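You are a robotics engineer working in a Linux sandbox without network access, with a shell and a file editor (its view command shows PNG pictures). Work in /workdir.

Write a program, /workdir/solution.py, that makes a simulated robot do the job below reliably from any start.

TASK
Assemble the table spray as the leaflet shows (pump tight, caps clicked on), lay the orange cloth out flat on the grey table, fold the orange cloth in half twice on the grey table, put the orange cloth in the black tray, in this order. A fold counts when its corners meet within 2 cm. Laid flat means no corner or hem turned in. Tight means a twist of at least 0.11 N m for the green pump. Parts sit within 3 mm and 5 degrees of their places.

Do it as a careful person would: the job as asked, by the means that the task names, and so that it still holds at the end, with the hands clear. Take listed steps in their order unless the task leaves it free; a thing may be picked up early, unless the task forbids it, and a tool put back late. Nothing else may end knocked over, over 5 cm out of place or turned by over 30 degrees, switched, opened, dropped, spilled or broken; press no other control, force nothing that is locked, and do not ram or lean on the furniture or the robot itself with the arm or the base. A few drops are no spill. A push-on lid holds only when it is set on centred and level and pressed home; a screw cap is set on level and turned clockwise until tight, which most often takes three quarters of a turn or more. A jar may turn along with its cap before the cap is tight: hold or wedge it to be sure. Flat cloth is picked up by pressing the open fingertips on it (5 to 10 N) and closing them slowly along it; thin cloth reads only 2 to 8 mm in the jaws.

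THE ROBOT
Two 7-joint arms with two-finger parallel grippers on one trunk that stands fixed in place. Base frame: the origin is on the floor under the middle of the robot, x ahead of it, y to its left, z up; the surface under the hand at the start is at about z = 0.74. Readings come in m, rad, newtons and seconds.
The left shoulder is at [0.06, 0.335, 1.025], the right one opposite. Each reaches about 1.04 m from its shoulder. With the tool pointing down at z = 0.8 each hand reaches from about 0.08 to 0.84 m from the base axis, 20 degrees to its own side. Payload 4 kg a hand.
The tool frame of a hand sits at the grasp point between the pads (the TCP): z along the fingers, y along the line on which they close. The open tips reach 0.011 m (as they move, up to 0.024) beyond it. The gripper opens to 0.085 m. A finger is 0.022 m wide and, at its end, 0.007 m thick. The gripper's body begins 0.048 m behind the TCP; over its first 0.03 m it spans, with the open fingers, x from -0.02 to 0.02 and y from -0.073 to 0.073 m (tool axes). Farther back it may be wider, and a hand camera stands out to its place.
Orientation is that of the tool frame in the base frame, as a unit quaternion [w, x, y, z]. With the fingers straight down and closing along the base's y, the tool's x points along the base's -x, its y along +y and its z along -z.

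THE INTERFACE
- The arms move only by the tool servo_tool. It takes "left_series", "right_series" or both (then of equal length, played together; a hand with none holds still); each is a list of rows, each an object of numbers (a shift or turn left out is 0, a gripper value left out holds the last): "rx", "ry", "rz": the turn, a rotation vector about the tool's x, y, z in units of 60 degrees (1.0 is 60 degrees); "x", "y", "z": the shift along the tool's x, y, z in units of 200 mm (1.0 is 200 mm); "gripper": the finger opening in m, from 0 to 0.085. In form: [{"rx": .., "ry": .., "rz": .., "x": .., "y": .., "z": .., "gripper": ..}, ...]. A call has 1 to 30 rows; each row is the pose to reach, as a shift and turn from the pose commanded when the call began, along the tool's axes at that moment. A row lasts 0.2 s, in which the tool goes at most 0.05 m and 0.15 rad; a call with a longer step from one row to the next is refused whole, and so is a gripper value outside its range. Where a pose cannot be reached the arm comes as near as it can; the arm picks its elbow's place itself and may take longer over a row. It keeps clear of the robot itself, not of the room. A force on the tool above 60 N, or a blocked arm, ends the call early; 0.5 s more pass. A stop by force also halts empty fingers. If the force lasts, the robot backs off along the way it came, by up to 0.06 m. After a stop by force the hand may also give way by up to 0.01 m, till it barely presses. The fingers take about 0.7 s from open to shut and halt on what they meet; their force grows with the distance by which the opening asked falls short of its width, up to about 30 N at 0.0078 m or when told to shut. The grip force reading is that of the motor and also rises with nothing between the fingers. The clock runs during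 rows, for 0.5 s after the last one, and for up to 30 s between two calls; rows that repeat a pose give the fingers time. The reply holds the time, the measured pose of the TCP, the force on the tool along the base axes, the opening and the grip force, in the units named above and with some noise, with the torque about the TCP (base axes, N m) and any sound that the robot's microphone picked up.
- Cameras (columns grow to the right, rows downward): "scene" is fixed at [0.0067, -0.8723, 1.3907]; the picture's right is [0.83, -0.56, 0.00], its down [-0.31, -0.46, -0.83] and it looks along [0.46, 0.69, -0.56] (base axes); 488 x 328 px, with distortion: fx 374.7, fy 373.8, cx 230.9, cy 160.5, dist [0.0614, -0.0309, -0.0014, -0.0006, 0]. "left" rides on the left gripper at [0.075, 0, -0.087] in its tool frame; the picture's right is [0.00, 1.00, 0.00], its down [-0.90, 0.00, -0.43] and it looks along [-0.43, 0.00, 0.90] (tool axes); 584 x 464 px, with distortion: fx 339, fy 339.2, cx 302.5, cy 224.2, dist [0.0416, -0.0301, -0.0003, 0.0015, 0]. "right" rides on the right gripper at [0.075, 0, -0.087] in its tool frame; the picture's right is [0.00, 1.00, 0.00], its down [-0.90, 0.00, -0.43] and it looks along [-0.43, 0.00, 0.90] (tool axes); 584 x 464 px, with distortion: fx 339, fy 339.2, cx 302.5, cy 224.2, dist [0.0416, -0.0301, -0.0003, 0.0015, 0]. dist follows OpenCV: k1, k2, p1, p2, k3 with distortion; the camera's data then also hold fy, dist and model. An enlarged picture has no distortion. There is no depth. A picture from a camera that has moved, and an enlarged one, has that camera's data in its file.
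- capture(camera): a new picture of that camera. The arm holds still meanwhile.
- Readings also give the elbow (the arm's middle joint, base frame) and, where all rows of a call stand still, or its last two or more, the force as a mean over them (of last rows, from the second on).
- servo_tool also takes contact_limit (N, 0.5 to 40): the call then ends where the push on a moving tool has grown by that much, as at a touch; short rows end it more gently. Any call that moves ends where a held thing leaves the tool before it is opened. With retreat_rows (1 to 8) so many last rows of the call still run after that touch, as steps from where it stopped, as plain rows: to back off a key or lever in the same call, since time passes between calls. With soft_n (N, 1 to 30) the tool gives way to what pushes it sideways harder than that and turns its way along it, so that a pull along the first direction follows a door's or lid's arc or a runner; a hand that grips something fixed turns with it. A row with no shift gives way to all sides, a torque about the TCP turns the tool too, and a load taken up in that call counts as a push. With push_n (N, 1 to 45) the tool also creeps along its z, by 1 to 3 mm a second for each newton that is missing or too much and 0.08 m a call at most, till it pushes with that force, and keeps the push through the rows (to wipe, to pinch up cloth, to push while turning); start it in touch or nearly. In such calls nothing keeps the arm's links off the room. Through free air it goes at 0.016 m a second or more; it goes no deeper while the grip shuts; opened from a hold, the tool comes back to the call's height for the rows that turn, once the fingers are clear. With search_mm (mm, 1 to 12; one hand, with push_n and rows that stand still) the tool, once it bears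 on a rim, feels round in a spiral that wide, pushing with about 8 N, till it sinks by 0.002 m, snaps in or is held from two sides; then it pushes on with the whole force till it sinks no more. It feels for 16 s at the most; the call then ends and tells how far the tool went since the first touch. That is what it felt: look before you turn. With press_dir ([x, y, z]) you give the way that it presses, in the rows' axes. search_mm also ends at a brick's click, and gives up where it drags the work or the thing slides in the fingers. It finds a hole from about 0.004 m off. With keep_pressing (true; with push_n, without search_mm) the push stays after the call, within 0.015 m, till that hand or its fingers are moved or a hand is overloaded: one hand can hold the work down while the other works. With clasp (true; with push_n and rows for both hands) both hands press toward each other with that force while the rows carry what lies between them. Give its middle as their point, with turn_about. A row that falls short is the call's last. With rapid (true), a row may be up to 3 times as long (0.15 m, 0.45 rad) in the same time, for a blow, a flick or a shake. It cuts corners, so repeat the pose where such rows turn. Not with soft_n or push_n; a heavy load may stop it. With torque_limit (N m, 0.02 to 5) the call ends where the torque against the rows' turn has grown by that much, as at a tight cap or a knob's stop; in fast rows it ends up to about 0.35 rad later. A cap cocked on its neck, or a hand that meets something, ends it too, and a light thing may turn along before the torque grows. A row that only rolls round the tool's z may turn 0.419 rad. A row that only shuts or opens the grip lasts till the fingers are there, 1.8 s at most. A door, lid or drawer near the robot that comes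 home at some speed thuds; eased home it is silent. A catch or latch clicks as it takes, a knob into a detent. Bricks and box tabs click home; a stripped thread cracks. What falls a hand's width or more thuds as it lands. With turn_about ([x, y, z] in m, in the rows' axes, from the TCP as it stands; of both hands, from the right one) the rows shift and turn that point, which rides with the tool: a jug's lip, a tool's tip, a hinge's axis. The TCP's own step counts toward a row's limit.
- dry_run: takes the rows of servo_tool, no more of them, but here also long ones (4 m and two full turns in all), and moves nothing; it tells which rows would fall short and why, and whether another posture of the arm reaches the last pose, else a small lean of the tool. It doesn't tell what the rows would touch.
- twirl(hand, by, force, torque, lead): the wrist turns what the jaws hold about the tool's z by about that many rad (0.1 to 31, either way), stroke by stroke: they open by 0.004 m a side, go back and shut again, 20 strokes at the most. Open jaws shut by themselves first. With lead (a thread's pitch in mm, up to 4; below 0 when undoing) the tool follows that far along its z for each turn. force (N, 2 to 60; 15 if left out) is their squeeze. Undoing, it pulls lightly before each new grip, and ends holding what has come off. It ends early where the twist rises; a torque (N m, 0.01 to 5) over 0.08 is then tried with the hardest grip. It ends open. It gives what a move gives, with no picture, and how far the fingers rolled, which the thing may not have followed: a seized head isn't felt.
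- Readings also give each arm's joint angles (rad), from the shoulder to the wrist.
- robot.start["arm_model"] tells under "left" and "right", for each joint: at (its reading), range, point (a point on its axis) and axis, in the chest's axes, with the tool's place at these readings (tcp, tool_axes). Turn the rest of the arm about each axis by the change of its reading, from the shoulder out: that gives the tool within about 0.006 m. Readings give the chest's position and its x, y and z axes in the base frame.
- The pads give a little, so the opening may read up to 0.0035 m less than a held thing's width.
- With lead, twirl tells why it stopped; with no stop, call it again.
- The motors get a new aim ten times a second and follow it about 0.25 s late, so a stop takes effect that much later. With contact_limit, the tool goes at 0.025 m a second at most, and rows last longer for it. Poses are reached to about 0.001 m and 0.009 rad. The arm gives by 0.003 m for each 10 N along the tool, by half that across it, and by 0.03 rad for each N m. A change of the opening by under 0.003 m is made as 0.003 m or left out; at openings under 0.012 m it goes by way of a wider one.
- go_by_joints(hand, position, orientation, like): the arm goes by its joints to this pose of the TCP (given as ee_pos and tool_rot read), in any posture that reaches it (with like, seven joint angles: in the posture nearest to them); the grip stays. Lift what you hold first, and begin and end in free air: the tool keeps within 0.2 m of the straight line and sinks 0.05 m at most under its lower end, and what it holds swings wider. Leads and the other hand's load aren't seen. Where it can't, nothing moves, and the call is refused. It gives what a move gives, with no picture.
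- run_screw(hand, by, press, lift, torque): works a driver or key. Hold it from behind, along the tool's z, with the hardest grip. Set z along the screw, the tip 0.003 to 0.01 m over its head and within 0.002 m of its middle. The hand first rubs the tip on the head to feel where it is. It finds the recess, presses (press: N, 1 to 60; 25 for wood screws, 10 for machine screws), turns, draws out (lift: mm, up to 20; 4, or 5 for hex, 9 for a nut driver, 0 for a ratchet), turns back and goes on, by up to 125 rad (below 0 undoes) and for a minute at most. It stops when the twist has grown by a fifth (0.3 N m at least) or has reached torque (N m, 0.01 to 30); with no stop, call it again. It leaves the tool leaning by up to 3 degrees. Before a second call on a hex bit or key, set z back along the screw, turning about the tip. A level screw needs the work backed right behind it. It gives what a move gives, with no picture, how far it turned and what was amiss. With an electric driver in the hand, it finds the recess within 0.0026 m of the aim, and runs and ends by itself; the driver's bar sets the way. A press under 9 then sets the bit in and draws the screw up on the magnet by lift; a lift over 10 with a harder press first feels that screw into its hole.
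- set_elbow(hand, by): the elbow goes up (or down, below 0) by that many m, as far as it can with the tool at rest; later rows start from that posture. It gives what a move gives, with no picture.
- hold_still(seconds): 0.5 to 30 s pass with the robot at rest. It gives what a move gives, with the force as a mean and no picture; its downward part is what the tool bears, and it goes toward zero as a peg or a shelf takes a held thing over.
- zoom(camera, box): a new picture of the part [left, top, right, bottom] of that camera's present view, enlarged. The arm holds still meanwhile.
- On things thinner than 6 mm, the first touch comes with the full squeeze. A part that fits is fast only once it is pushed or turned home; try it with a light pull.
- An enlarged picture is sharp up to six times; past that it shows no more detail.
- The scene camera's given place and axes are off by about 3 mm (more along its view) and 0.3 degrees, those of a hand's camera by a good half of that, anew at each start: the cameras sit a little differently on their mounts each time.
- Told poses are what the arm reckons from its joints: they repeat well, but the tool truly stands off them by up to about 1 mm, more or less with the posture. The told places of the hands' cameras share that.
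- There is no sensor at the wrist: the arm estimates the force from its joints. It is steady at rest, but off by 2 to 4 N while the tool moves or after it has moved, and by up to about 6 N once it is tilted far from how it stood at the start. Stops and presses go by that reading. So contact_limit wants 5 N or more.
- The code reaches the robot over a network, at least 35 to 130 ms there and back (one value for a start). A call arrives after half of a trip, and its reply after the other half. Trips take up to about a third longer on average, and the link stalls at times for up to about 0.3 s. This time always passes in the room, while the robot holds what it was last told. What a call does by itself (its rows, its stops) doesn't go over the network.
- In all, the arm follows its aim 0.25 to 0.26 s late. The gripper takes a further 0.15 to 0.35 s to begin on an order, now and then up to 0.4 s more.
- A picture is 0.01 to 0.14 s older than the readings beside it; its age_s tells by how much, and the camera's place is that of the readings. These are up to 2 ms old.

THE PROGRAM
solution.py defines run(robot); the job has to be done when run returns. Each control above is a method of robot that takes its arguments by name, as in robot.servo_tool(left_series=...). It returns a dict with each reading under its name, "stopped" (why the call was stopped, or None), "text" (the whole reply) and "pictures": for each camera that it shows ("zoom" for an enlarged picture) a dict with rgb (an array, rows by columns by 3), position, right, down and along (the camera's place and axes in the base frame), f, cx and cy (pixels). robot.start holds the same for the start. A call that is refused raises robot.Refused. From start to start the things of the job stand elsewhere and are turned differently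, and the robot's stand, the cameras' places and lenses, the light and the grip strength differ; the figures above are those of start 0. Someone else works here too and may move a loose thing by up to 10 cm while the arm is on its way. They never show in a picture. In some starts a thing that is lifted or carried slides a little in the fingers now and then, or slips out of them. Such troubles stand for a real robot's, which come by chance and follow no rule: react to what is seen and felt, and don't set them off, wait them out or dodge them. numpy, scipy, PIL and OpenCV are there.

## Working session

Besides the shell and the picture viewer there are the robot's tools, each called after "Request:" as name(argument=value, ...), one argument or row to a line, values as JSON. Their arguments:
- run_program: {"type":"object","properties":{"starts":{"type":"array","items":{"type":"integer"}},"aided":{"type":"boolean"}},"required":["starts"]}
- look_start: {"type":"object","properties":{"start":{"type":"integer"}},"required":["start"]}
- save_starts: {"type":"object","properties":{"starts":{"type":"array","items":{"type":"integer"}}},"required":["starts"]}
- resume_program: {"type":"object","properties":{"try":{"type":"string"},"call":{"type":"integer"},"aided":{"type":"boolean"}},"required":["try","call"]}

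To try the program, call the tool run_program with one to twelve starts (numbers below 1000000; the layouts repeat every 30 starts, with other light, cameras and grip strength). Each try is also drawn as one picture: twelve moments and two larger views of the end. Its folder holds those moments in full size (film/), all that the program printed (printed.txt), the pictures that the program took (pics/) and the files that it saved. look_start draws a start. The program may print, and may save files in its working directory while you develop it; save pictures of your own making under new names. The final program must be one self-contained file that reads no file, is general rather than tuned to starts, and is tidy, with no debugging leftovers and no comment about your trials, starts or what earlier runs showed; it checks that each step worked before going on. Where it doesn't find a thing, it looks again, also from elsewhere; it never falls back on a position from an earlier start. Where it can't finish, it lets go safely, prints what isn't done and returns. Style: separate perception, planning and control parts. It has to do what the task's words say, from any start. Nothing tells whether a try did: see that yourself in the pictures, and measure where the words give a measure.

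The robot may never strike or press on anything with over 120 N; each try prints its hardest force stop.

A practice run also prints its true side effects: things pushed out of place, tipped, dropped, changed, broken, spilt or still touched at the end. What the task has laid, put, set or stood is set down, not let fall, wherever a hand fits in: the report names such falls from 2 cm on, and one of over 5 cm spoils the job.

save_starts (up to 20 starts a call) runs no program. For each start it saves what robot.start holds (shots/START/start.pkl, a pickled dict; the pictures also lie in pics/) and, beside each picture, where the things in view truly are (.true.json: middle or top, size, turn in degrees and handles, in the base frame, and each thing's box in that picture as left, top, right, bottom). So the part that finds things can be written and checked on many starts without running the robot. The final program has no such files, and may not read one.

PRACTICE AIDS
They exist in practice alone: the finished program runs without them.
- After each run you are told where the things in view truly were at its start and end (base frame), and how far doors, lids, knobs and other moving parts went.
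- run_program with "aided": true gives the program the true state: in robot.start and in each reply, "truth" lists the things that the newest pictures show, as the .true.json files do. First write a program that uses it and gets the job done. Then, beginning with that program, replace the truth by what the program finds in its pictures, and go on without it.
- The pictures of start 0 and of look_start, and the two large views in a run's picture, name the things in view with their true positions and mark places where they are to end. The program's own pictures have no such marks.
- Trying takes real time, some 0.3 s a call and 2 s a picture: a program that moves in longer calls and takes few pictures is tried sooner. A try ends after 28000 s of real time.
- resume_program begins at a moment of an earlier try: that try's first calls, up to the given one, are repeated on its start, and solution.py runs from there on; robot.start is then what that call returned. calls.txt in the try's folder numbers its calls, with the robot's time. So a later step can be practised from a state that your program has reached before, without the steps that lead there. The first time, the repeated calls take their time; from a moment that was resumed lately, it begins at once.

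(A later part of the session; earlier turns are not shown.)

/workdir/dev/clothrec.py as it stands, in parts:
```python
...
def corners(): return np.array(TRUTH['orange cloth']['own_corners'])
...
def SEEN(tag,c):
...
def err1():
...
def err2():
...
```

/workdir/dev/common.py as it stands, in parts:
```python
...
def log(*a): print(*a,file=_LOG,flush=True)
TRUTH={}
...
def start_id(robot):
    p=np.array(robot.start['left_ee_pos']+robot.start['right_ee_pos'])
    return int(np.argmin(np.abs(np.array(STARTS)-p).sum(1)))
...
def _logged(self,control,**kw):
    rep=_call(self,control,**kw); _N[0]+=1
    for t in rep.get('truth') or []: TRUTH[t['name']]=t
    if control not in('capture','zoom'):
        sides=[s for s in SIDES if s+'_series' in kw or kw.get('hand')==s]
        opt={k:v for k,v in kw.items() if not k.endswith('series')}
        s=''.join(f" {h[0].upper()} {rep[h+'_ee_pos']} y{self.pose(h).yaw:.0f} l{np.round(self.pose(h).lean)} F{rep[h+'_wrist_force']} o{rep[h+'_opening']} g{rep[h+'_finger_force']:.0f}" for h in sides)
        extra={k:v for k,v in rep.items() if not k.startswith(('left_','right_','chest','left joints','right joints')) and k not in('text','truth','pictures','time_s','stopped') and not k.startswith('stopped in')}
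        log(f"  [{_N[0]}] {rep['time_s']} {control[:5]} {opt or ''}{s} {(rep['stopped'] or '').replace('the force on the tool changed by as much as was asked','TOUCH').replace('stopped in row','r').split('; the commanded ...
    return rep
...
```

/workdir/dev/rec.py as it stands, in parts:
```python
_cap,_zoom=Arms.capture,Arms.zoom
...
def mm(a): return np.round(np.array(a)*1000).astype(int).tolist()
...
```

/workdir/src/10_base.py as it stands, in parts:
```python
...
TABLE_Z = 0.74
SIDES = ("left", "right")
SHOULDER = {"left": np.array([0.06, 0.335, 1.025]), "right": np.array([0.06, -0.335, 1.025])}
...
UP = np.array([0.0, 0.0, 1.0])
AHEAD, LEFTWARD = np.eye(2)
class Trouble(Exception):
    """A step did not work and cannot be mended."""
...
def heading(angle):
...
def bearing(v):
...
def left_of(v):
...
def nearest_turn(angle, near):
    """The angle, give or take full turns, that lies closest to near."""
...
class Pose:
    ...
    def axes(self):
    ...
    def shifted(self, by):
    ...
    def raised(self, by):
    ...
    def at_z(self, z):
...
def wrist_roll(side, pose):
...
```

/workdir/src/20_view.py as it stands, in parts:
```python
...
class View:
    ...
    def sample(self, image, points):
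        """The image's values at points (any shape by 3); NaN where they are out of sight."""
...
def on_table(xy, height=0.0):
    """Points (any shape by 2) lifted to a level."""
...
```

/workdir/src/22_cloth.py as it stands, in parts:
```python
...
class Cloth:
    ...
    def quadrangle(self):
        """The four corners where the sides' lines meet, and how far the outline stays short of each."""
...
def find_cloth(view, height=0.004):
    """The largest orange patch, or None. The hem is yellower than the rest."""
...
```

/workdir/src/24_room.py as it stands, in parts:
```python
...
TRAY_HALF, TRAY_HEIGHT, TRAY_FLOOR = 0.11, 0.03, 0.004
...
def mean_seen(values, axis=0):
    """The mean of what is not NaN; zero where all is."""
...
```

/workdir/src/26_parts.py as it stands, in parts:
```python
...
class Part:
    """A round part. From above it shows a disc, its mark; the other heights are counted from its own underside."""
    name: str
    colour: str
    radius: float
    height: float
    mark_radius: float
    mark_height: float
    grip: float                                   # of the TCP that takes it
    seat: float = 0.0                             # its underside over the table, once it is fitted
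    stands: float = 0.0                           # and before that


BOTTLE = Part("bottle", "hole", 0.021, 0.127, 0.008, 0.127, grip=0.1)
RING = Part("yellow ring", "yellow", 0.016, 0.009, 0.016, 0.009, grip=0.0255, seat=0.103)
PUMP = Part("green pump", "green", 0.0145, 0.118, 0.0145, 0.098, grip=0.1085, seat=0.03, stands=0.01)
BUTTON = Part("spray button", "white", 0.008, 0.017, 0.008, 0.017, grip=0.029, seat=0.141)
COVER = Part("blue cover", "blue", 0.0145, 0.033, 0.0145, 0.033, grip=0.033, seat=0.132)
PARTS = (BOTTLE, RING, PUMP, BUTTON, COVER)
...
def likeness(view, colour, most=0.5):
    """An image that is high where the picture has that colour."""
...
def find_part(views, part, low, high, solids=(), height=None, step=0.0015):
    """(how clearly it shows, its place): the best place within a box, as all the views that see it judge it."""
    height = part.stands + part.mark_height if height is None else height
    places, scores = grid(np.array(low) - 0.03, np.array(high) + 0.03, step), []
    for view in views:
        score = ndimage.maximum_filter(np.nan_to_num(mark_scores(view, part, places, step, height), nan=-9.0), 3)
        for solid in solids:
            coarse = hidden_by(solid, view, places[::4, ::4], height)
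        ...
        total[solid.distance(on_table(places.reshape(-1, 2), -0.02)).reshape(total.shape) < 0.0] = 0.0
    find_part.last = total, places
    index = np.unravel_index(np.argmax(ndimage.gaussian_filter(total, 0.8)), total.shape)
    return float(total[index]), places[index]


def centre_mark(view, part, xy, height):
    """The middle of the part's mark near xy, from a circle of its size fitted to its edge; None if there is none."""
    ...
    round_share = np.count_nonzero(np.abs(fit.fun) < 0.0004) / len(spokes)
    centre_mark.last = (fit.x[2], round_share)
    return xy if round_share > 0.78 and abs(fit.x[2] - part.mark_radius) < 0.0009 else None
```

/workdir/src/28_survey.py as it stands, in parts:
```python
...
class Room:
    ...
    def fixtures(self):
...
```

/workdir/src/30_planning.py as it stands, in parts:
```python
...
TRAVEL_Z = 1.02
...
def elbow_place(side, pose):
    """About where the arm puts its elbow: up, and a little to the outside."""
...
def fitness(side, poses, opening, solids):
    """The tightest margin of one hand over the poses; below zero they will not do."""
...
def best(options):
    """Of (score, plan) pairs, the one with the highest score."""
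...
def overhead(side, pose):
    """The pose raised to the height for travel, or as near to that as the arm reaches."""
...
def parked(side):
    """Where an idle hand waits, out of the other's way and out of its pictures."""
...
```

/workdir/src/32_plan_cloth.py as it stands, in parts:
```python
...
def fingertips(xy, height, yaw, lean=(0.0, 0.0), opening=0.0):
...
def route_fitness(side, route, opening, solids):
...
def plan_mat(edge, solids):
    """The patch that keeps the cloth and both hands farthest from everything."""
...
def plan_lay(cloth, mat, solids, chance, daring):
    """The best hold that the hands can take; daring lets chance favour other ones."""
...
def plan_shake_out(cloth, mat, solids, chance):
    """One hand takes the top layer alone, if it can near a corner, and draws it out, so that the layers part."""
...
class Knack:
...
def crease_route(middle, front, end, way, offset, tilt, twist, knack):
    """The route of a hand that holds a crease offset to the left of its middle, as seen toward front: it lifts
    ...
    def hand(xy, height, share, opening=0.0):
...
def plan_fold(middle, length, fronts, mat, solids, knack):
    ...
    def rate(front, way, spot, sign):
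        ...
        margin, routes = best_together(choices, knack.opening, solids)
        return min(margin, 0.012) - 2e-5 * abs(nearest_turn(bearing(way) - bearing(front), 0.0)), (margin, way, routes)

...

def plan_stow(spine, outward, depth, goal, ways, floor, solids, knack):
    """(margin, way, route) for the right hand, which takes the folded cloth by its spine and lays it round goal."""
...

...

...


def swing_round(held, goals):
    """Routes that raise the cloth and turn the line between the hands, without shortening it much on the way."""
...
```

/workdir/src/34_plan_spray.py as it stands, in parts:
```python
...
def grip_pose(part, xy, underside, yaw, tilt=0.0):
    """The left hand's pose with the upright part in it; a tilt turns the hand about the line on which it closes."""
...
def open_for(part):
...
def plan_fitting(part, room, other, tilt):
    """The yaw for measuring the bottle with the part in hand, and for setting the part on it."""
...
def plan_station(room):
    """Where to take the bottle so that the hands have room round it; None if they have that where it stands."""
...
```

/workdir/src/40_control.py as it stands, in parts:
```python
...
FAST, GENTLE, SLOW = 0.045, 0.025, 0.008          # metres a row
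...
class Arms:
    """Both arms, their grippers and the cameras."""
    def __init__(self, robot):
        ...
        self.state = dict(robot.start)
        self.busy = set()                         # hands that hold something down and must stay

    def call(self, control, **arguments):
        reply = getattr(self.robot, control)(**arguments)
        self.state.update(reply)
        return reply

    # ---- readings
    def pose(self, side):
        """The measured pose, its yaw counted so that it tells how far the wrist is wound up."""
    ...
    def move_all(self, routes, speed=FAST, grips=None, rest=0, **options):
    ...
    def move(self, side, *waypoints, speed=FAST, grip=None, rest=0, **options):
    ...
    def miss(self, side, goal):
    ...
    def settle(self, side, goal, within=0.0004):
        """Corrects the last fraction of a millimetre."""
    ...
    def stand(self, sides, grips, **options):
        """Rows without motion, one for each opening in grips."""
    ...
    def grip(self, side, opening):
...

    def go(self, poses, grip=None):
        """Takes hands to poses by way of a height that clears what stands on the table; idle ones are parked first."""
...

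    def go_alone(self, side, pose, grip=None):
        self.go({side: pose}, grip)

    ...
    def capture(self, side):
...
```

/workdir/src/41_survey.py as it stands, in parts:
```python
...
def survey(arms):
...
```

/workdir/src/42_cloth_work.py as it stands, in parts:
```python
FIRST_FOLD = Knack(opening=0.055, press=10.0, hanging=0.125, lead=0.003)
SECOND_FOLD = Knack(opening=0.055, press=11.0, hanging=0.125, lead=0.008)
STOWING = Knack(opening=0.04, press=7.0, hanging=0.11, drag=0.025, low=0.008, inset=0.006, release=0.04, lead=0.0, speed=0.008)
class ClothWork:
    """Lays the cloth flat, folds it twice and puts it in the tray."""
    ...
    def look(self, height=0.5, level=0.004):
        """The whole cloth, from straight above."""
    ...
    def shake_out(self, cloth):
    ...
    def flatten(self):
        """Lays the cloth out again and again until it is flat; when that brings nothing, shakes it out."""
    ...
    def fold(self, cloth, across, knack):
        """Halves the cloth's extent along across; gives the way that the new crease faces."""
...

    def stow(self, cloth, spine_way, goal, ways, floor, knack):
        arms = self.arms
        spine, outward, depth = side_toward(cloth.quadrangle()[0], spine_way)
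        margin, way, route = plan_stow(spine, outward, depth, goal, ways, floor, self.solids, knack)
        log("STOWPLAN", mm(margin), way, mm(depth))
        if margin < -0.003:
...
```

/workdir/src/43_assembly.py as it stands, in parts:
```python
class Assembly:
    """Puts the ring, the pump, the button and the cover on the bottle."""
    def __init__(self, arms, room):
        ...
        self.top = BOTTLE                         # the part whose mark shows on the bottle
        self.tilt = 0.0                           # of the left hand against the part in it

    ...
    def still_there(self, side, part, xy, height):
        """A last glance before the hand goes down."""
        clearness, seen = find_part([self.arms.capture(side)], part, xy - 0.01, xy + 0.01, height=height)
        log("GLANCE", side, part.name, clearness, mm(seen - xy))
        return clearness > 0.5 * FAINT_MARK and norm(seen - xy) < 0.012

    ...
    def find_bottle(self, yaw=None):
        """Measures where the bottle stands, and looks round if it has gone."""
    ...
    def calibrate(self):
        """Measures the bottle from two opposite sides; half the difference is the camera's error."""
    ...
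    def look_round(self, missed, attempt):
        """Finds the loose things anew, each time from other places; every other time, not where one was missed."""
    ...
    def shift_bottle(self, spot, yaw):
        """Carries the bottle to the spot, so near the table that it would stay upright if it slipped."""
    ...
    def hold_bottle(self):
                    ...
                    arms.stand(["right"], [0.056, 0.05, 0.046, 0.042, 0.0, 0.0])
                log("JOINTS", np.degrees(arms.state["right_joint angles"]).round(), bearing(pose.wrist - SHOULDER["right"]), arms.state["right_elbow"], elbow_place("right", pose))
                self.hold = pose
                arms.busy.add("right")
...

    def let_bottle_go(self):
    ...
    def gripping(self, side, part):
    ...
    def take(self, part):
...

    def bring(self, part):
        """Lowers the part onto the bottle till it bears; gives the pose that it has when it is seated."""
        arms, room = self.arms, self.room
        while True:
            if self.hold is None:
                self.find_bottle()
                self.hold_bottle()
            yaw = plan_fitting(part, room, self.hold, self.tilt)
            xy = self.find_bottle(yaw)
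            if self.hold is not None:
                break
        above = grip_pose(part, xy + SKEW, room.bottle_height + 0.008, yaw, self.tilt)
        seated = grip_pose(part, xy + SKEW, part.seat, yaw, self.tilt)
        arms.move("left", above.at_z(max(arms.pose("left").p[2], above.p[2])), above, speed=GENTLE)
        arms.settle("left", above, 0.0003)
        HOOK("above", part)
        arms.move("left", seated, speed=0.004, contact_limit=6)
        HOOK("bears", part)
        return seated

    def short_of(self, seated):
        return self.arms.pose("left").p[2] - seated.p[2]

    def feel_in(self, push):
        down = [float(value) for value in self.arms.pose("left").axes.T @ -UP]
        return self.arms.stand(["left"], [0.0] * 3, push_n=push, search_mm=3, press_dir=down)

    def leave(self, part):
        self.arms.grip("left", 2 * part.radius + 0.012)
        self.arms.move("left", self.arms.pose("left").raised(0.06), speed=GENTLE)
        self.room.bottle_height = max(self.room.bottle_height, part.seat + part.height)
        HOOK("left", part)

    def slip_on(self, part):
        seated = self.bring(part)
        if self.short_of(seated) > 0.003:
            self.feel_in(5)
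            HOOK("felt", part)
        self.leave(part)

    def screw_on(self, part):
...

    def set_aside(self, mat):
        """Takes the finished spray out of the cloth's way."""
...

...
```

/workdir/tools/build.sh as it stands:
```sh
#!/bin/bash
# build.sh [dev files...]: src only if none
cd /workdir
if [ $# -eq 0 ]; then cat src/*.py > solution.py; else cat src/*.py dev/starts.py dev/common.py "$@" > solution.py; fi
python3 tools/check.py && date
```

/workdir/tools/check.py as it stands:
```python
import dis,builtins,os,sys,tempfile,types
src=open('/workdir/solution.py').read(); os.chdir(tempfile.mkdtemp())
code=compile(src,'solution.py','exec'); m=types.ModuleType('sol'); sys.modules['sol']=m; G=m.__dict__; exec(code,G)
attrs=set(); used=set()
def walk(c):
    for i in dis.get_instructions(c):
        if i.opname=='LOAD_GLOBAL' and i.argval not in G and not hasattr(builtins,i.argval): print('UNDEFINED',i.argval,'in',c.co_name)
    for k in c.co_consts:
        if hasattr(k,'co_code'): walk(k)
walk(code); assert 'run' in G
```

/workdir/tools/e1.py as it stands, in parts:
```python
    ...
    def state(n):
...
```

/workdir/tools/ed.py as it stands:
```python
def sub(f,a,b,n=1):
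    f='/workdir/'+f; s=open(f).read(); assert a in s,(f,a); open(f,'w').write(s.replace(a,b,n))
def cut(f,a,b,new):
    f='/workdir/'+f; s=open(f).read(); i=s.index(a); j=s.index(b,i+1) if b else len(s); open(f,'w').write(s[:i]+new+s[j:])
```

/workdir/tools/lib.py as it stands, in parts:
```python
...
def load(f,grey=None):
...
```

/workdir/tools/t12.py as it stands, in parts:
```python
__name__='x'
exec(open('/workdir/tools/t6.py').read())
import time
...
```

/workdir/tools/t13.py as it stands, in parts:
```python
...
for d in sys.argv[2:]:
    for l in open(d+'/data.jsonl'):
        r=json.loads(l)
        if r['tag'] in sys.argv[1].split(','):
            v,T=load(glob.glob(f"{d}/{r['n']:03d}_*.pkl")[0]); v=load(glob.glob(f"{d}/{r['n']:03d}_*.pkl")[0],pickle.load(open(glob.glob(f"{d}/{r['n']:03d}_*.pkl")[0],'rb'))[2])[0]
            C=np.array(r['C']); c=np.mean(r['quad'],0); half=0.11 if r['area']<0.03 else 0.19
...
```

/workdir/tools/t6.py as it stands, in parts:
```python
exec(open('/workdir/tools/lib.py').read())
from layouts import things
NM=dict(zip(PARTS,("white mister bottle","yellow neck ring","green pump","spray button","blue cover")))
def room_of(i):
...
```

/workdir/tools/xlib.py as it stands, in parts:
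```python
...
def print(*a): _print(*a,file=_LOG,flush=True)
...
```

```bash
cd /workdir && python3 - <<'E'
exec(open('tools/ed.py').read())
f='src/26_parts.py'
sub(f,'''    stands: float = 0.0                           # and before that
''','''    stands: float = 0.0                           # and before that
    rim: float = 0.0                              # where its coloured side begins
''')
sub(f,'seat=0.03, stands=0.01)','seat=0.03, stands=0.01, rim=0.082)')
sub(f,'''    find_part.last = total, places
''','')
sub(f,'''    centre_mark.last = (fit.x[2], round_share)
''','')
s=open(f).read().rstrip('\n')+'''


def gap_below(view, part, xy):
    """How far the part stands above its seat on the bottle at xy, seen from the side; None if it is not there."""
    gaps = np.arange(-0.008, 0.03, 0.0002)
    front = [xy + heading(bearing(view.origin[:2] - xy) + angle) * part.radius for angle in range(-30, 31, 10)]
    points = on_table(front, part.seat + part.rim)[:, None] + gaps[:, None] * UP
    coloured = mean_seen(view.sample(likeness(view, part.colour), points)) > 0.2
    band = np.flatnonzero(ndimage.binary_opening(coloured, np.ones(8)))
    return float(gaps[band[0]]) if len(band) else None
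'''
open(f,'w').write(s)

f='src/40_control.py'
sub(f,'''        self.busy = set()  ''','''        self.sounds = []
        self.busy = set()  ''')
sub(f,'''        self.state.update(reply)
''','''        self.state.update(reply)
        self.sounds.append(str(reply.get("heard", "")))
''')
cut(f,'    def go(self','    def go_alone','''    def raise_elbow(self, side):
        if self.state[side + "_elbow"][2] < elbow_place(side, self.pose(side))[2] - 0.004:
            self.call("set_elbow", hand=side, by=0.3)

    def go(self, poses, grip=None):
        """Takes hands to poses by way of a height that clears what stands on the table. Idle hands are parked first;
        two that work together keep their elbows up, out of each other's way."""
        idle = {side: parked(side) for side in SIDES
                if side not in poses and side not in self.busy and self.miss(side, parked(side)) > 0.02}
        for goals in filter(None, (idle, poses)):
            routes = {side: [overhead(side, self.pose(side)), overhead(side, goal), goal] for side, goal in goals.items()}
            grips = {side: grip for side in goals if side in poses and grip is not None}
            if len(poses) == 2 and min(pose.p[2] for pose in poses.values()) < TRAVEL_Z - 0.1:
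                self.move_all({side: route[:2] for side, route in routes.items()}, grips=grips)
                for side in SIDES:
                    self.raise_elbow(side)
                routes = {side: route[1:] for side, route in routes.items()}
            self.move_all(routes, grips=grips)

''')

f='src/43_assembly.py'
sub(f,'''        log("GLANCE", side, part.name, clearness, mm(seen - xy))
''','''        log("GLANCE", side, part.name, round(clearness, 2), mm(seen - xy))
''')
sub(f,'''                log("JOINTS", np.degrees(arms.state["right_joint angles"]).round(), bearing(pose.wrist - SHOULDER["right"]), arms.state["right_elbow"], elbow_place("right", pose))
''','')
cut(f,'    def bring(self, part):','    def set_aside','''    def bring(self, part):
        """Lowers the part onto the bottle till it bears; tells whether it is still in the hand."""
        arms, room = self.arms, self.room
        for _ in range(4):
            if self.hold is None:
                self.find_bottle()
                self.hold_bottle()
            yaw = plan_fitting(part, room, self.hold, self.tilt)
            xy = self.find_bottle(yaw)
            if self.hold is not None:
                above = grip_pose(part, xy, room.bottle_height + 0.008, yaw, self.tilt)
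                self.seated = grip_pose(part, xy, part.seat, yaw, self.tilt)
                arms.move("left", above.at_z(max(arms.pose("left").p[2], above.p[2])), above, speed=GENTLE)
                arms.settle("left", above, 0.0003)
                HOOK("above", part)
                if self.gripping("left", part):
                    arms.move("left", self.seated, speed=0.004, contact_limit=6)
                HOOK("bears", part)
                return self.gripping("left", part)
        raise Trouble("the bottle does not stay in the hand")

    def short_of_seat(self):
        return self.arms.pose("left").p[2] - self.seated.p[2]

    def push(self, force, rows=8, **options):
        down = [float(value) for value in self.arms.pose("left").axes.T @ -UP]
        self.arms.stand(["left"], [0.0] * rows, push_n=force, press_dir=down, **options)

    def feel_in(self, force, enough):
        """Feels for the way in, in ever wider spirals, till the part is that near its seat."""
        for width in (3, 6):
            if self.short_of_seat() > enough:
                self.push(force, 3, search_mm=width)

    def leave(self, part):
        self.arms.grip("left", 2 * part.radius + 0.012)
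        self.arms.move("left", self.arms.pose("left").raised(0.05), speed=GENTLE)
        self.room.bottle_height = max(self.room.bottle_height, part.seat + part.height)
        HOOK("left", part)

    def slip_on(self, part):
        self.feel_in(5, 0.003)
        self.leave(part)
        return True

    def twirl(self, by, torque):
        """Turns the pump; tells whether the twist rose to that torque."""
        reply = self.arms.call("twirl", hand="left", by=by, force=15.0, torque=torque, lead=math.copysign(3.0, by))
        return "twist" in (reply["stopped"] or "")

    def screw_on(self, part):
        self.feel_in(6, 0.0095)
        tight = any(self.twirl(16.0, 0.16) for _ in range(2))
        if tight:
            self.twirl(0.5, 0.25)
        self.leave(part)
        return tight

    def clicked(self):
        return any("snap" in sound or "click" in sound for sound in self.arms.sounds)

    def click_on(self, part):
        """Pushes the cap home; if no click is heard, presses it with the fingertips and feels how high it stands."""
        arms = self.arms
        arms.sounds.clear()
        self.push(14)
        if not self.clicked():
            self.push(22)
            self.feel_in(22, 0.0025)
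        self.leave(part)
        if self.clicked():
            return True
        top = fingertips(self.room.places[BOTTLE], part.seat + part.height, self.seated.yaw)
        arms.grip("left", 0.0)
        arms.move("left", top.raised(0.015), top.raised(-0.003), speed=0.004, contact_limit=6)
        pressed = arms.pose("left").p[2] > top.p[2] - 0.002
        if pressed:
            self.push(28, 10)
        home = pressed and abs(arms.pose("left").p[2] - top.p[2]) < 0.002
        arms.move("left", top.raised(0.05), speed=GENTLE, grip=open_for(part))
        return home

    def gap_below(self, part):
        """How far the part stands off its seat; None if it is not on the bottle. The button shows only from above."""
        xy = self.room.places[BOTTLE]
        if part is not BUTTON:
            return gap_below(self.arms.capture("right"), part, xy)
        return 0.0 if self.still_there("left", part, xy, part.seat + part.height) else None

    def take_again(self, part, gap):
        """Grips a part that sits on the bottle but is not fast; a pump that went on askew is undone."""
        arms = self.arms
        arms.move("left", self.seated.raised(0.05), self.seated.raised(gap), speed=SLOW, grip=open_for(part))
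        arms.grip("left", 0.0)
        if part is PUMP and gap > 0.002:
            self.twirl(-8.0, 0.3)
            arms.grip("left", 0.0)
            self.push(5)

    def mount(self, part, fasten):
        """Fits the part and checks it; one that got lost on the way is looked for on the table."""
        for attempt in range(3):
            place = self.room.places[part]
            self.take(part)
            for _ in range(3 if self.bring(part) else 0):
                fast, gap = fasten(part), self.gap_below(part)
                log("GAP", part.name, fast, gap)
                if gap is None:
                    break
                if fast and gap < 0.0025:
                    return
                self.take_again(part, gap)
            self.arms.grip("left", open_for(part))
            self.room.places[part] = place
            self.look_round(part, attempt)
        raise Trouble(f"the {part.name} does not go on")

    def run(self):
        self.calibrate()
        station = plan_station(self.room)
        if station is not None:
            self.shift_bottle(*station)
        for part, fasten in ((RING, self.slip_on), (PUMP, self.screw_on), (BUTTON, self.click_on), (COVER, self.click_on)):
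            self.mount(part, fasten)
            if part in (PUMP, COVER):
                self.top = part
        self.let_bottle_go()
        self.find_bottle()

''')
sub(f,'''        self.tilt = 0.0   ''','''        self.seated = None                        # the left hand's pose once the part in it is on its seat
        self.tilt = 0.0   ''')

# trailing carry and other grips
f='src/32_plan_cloth.py'
cut(f,'def plan_stow','def swing_round','''def plan_stow(spine, outward, depth, goal, ways, floor, solids, knack, aside=0.0, trail=0.0):
    """(margin, way, route) for the right hand, which takes the folded cloth by its spine and lays it round goal."""
    bite = knack.opening - knack.inset

    def rate(way, twist):
        end = goal + way * (depth / 2 - bite - 0.004) + left_of(way) * aside
        route = crease_route(spine - outward * bite + left_of(outward) * aside, outward, end, way, 0.0, 0.0, twist,
                             replace(knack, hanging=depth - bite + 0.3 * abs(aside)))
        route = [fingertips(spine - outward * (bite - knack.opening / 2) + left_of(outward) * aside, 0.0, route[0].yaw,
                            -outward * knack.lead, knack.opening),
                 route[1], *(pose.raised(0.03) for pose in route[2:6]), *(pose.raised(floor) for pose in route[6:])]
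        if trail:
            first, last = route[1], route[-1]
            lifted = first.shifted(np.r_[outward * 0.01, trail - 0.03])
            entry = last.shifted(np.r_[-way * 0.16, 0.0]).at_z(lifted.p[2])
            route = [route[0], first, lifted, entry, *(last.shifted(np.r_[-way * back, 0.0]).at_z(z) for back, z in (
                (0.1, lifted.p[2]), (0.05, lifted.p[2]), (0.012, last.p[2] + 0.008))), last]
        opened = route[-1].shifted(np.r_[way * knack.release / 2, -knack.low])
        margin = min(route_fitness("right", route, 0.0, solids), fitness("right", [route[0], opened], knack.opening, solids))
        return min(margin, 0.004) + 0.001 * way @ outward - 1e-5 * abs(wrist_roll("right", route[0])), (margin, way, route)

    return best(rate(way, twist) for way in ways for twist in (90.0, -90.0))[1]


''')
sub(f,'''        return min(margin, 0.012) - 2e-5 * abs(nearest_turn(bearing(way) - bearing(front), 0.0)), (margin, way, routes)''',
'''        return (min(margin, 0.01) - 2e-5 * abs(nearest_turn(bearing(way) - bearing(front), 0.0)) - 0.001 * way[1],
                (margin, way, routes))''')
f='src/42_cloth_work.py'
sub(f,'def stow(self, cloth, spine_way, goal, ways, floor, knack):','def stow(self, cloth, spine_way, goal, ways, floor, knack, aside=0.0, trail=0.0):')
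sub(f,'floor, self.solids, knack)\n        log("STOW','floor, self.solids, knack, aside, trail)\n        log("STOW')
sub('dev/common.py','''F{rep[h+'_wrist_force']}''','''e{np.round((np.array(rep[h+'_elbow'])-elbow_place(h,self.pose(h)))*100).astype(int).tolist()} F{rep[h+'_wrist_force']}''')
E
cat > dev/asm1.py <<'E'
NM=dict(zip(PARTS,("white mister bottle","yellow neck ring","green pump","spray button","blue cover")))
def HOOK(tag,part):
    t=TRUTH.get(NM[part]); b=TRUTH.get(NM[BOTTLE])
    if t and b: log('HOOK',tag,part.name,'rel',mm(np.array(t['centre'][:2])-b['centre'][:2]),'off',mm(t['foot_top_z'][0]-TABLE_Z-part.seat),'tilt',t['tilt'],'| bottle tilt',b['tilt'])
def assemble(robot):
    arms=Arms(robot)
    room=survey(arms); log('ROOM',room.edge,room.leaflet,room.tray,{p.name:x for p,x in room.places.items()})
    A=Assembly(arms,room); A.run(); log('SQUINT',A.squint)
    mat=plan_mat(room.edge,room.fixtures()); log('MAT',mat,room.left_end); A.set_aside(mat); log('BOTTLE',room.places[BOTTLE],arms.state['time_s'])
    return arms,room,mat
E
cat > dev/cyc1.py <<'E'
CYCLES=2; LIMIT=1000
def pick(rng,base,**opts): return replace(base,**{k:float(rng.choice(v)) for k,v in opts.items()})
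def cycles(arms,room,mat,rng):
    W=ClothWork(arms,room,mat); axes=[heading(room.tray.angle+a) for a in (0,90,180,270)]
    late=lambda: arms.state['time_s']>LIMIT
    for k in range(CYCLES):
        if k:
            if arms.state['time_s']>LIMIT-280: return
            CTX.update(stage='undo'); W.shake_out(cloth)
        CTX.clear(); CTX.update(cycle=k,stage='lay'); cloth=W.flatten()
        f1=pick(rng,FIRST_FOLD,opening=[0.04,0.055],taut=[0,0.002],drag=[0.055,0.08],lead=[0.005])
        CTX.update(stage='f1',knack=f1.__dict__); way=W.fold(cloth,AHEAD,f1); CTX['way']=way
        cloth=W.look(0.44); SEEN('f1',cloth); log('ERR1',mm(err1()),f1)
        if err1()>0.02: continue
        f2=pick(rng,SECOND_FOLD,opening=[0.055,0.07,0.07],press=[12,18,18],lean=[0,0,35],lead=[0.003])
        CTX.update(stage='f2',knack=f2.__dict__); way=W.fold(cloth,left_of(way),f2); CTX['way']=way
        cloth=W.look(0.32,0.01); SEEN('f2',cloth); log('ERR2',mm(err2()),f2)
        for j in range(4):
            if way is None or err2()>0.04 or late(): break
            c=cloth.quadrangle()[0].mean(0); open_=left_of(way)*np.sign(left_of(way)@(corners()[:,:2].mean(0)-c))
            kind=str(rng.choice(['spine','spinenear','open','opennear','free','freenear']+['trail']*6*(j%2==0 and max(way@a for a in axes if a[1]<-0.6)>0.6)))
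            edge={'spin':way,'trai':way,'open':open_,'free':-way}[kind[:4]]
            toward=open_ if kind[:4]!='open' else -way
            aside=0.035*np.sign(left_of(edge)@toward)*kind.endswith('near')
            st=pick(rng,STOWING,opening=[0.035,0.045],lead=[6],press=[8],inset=[0.006 if edge is way else 0.004]); st=replace(st,release=st.opening); ADV[0]=1.0; RELPRESS[0]=4.0
            trail=float(rng.choice([0.06,0.08])) if kind=='trail' else 0.0
            CTX.update(stage='st%d'%j,knack=dict(st.__dict__,kind=kind,trail=trail),way0=way)
            if j%2: new=W.stow(cloth,edge,mat.centre,[heading(a) for a in range(0,360,45)],0.0,st,aside)
            else: new=W.stow(cloth,edge,room.tray.xy,[a for a in axes if a[1]<-0.6] if trail else axes,TRAY_FLOOR,st,aside,trail)
            if new is None: break
            way=heading(bearing(way)+bearing(new)-bearing(edge))
            CTX['way']=way; cloth=W.look(0.32,0.01); SEEN('st',cloth); log('ERRS',mm(err2()),kind,trail,st.opening)
def run(robot):
    arms,room,mat=assemble(robot)
    cycles(arms,room,mat,np.random.default_rng(int(abs(arms.state['left_ee_pos'][0]*1e4)+room.cloth.area*1e7)))
E
tools/build.sh dev/rec.py dev/clothrec.py dev/asm1.py dev/cyc1.py
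cat > tools/t15.py <<'E'
exec(open('/workdir/tools/lib.py').read())
for n in (67,89,113,135):
    v,T=load(f'runs/020_start37/{n:03d}_cap.pkl'); b=np.array(T['white mister bottle']['centre'][:2]); print([gap_below(v,p,b) for p in (RING,PUMP,COVER)])
__name__='x'
exec(open('/workdir/tools/t6.py').read())
room=room_of(2); S=room.fixtures(); S[1]=replace(S[1],hollow=True); mat=plan_mat(room.edge,S)
for trail in (0,0.06):
    m,w,r=plan_stow(mat.centre-LEFTWARD*0.055,-LEFTWARD,0.145,room.tray.xy,[heading(room.tray.angle+a) for a in (0,90,180,270)],0.004,S,STOWING,0.0,trail); print(m,w,room.tray.xy)
    for p in r: print(p)
E
python3 tools/t15.py
```

```text
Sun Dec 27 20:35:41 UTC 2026
[0.0021999999999999832, None, None]
[0.0021999999999999832, 0.0027999999999999813, None]
[0.0031999999999999806, 0.00359999999999998, None]
[0.0031999999999999806, 0.00359999999999998, 0.002999999999999982]
0.0057125529339787 [-0.3256 -0.9455] [ 0.466 -0.356]
Pose(p=array([ 0.4375, -0.056 ,  0.763 ]), yaw=-180.0, lean=array([0., 0.]))
Pose(p=array([ 0.4375, -0.036 ,  0.7947]), yaw=-180.0, lean=array([-0., -0.]))
Pose(p=array([ 0.4375, -0.036 ,  0.9457]), yaw=-180.0, lean=array([-0., -0.]))
Pose(p=array([ 0.4578, -0.1099,  0.9457]), yaw=-186.26999999999998, lean=array([-0.,  0.]))
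Pose(p=array([ 0.4787, -0.1861,  0.9457]), yaw=-192.73000000000002, lean=array([-0.,  0.]))
Pose(p=array([ 0.499 , -0.26  ,  0.9457]), yaw=-199.0, lean=array([0., 0.]))
Pose(p=array([ 0.499 , -0.26  ,  0.8897]), yaw=-199.0, lean=array([0., 0.]))
Pose(p=array([ 0.4844, -0.3026,  0.8637]), yaw=-199.0, lean=array([0., 0.]))
Pose(p=array([ 0.4592, -0.3756,  0.7867]), yaw=-199.0, lean=array([0., 0.]))
Pose(p=array([ 0.4548, -0.3886,  0.7767]), yaw=-199.0, lean=array([0., 0.]))
0.0057125529339787 [-0.3256 -0.9455] [ 0.466 -0.356]
Pose(p=array([ 0.4375, -0.056 ,  0.763 ]), yaw=-180.0, lean=array([0., 0.]))
Pose(p=array([ 0.4375, -0.036 ,  0.7947]), yaw=-180.0, lean=array([-0., -0.]))
Pose(p=array([ 0.4375, -0.046 ,  0.8247]), yaw=-180.0, lean=array([-0., -0.]))
Pose(p=array([ 0.5069, -0.2373,  0.8247]), yaw=-199.0, lean=array([0., 0.]))
Pose(p=array([ 0.4873, -0.2941,  0.8247]), yaw=-199.0, lean=array([0., 0.]))
Pose(p=array([ 0.471 , -0.3413,  0.8247]), yaw=-199.0, lean=array([0., 0.]))
Pose(p=array([ 0.4587, -0.3773,  0.7847]), yaw=-199.0, lean=array([0., 0.]))
Pose(p=array([ 0.4548, -0.3886,  0.7767]), yaw=-199.0, lean=array([0., 0.]))
```

```bash
cd /workdir && python3 - <<'E'
exec(open('tools/ed.py').read())
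f='src/43_assembly.py'
cut(f,'    def gap_below(self, part):','    def take_again','''    def gap_below(self, part):
        """How far the part stands off its seat, by comparison with the ring; None if it is not on the bottle."""
        xy = self.room.places[BOTTLE]
        if part is BUTTON:                        # it shows only from above
            return 0.0 if self.still_there("left", part, xy, part.seat + part.height) else None
        view = self.arms.capture("right")
        gap, ring_gap = gap_below(view, part, xy), gap_below(view, RING, xy)
        log("RAWGAP", gap, ring_gap)
        return None if None in (gap, ring_gap) else gap - min(ring_gap, 0.007)

''')
sub(f,'''arms.pose("left").raised(0.05), speed=GENTLE)
        self.room.bottle''','''arms.pose("left").raised(0.06), speed=GENTLE)
        self.room.bottle''')
sub(f,'arms.move("left", top.raised(0.05), speed=GENTLE, grip','arms.move("left", self.seated.raised(0.06), speed=GENTLE, grip')
E
tools/build.sh dev/rec.py dev/clothrec.py dev/asm1.py dev/cyc1.py
cat > tools/fake.py <<'E'
"""A kinematic stand-in that only catches Python errors in planning code."""
E
python3 - <<'E'
__name__='x'
exec(open('/workdir/tools/t6.py').read())
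import pickle,glob,json
d='runs/023_start60'
room=room_of(0); S=room.fixtures(); S[1]=replace(S[1],hollow=True); mat=plan_mat(room.edge,S)
for l in open(d+'/data.jsonl'):
    r=json.loads(l)
    if r['tag'].startswith('seen'):
        f=glob.glob(f"{d}/{r['n']:03d}_*.pkl")[0]; v=load(f,pickle.load(open(f,'rb'))[2])[0]; c=find_cloth(v)
        print(r['tag'],plan_shake_out(c,mat,S,np.random.default_rng(1)) is not None, plan_lay(c,mat,S,np.random.default_rng(1),0.3) is not None)
E
```

```text
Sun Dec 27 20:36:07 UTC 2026
seenlay True True
seenlay True True
seenlay True True
seenlay True True
seenf1 True True
seenf2 True True
seenst True True
seenst True True
seenst True True
```

```bash
cd /workdir && sed -i "s/\['trail'\]\*6\*(j%2==0/['trail']*6*int(j%2==0/" dev/cyc1.py && tools/build.sh dev/rec.py dev/clothrec.py dev/asm1.py dev/cyc1.py
```

```text
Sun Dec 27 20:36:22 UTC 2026
```

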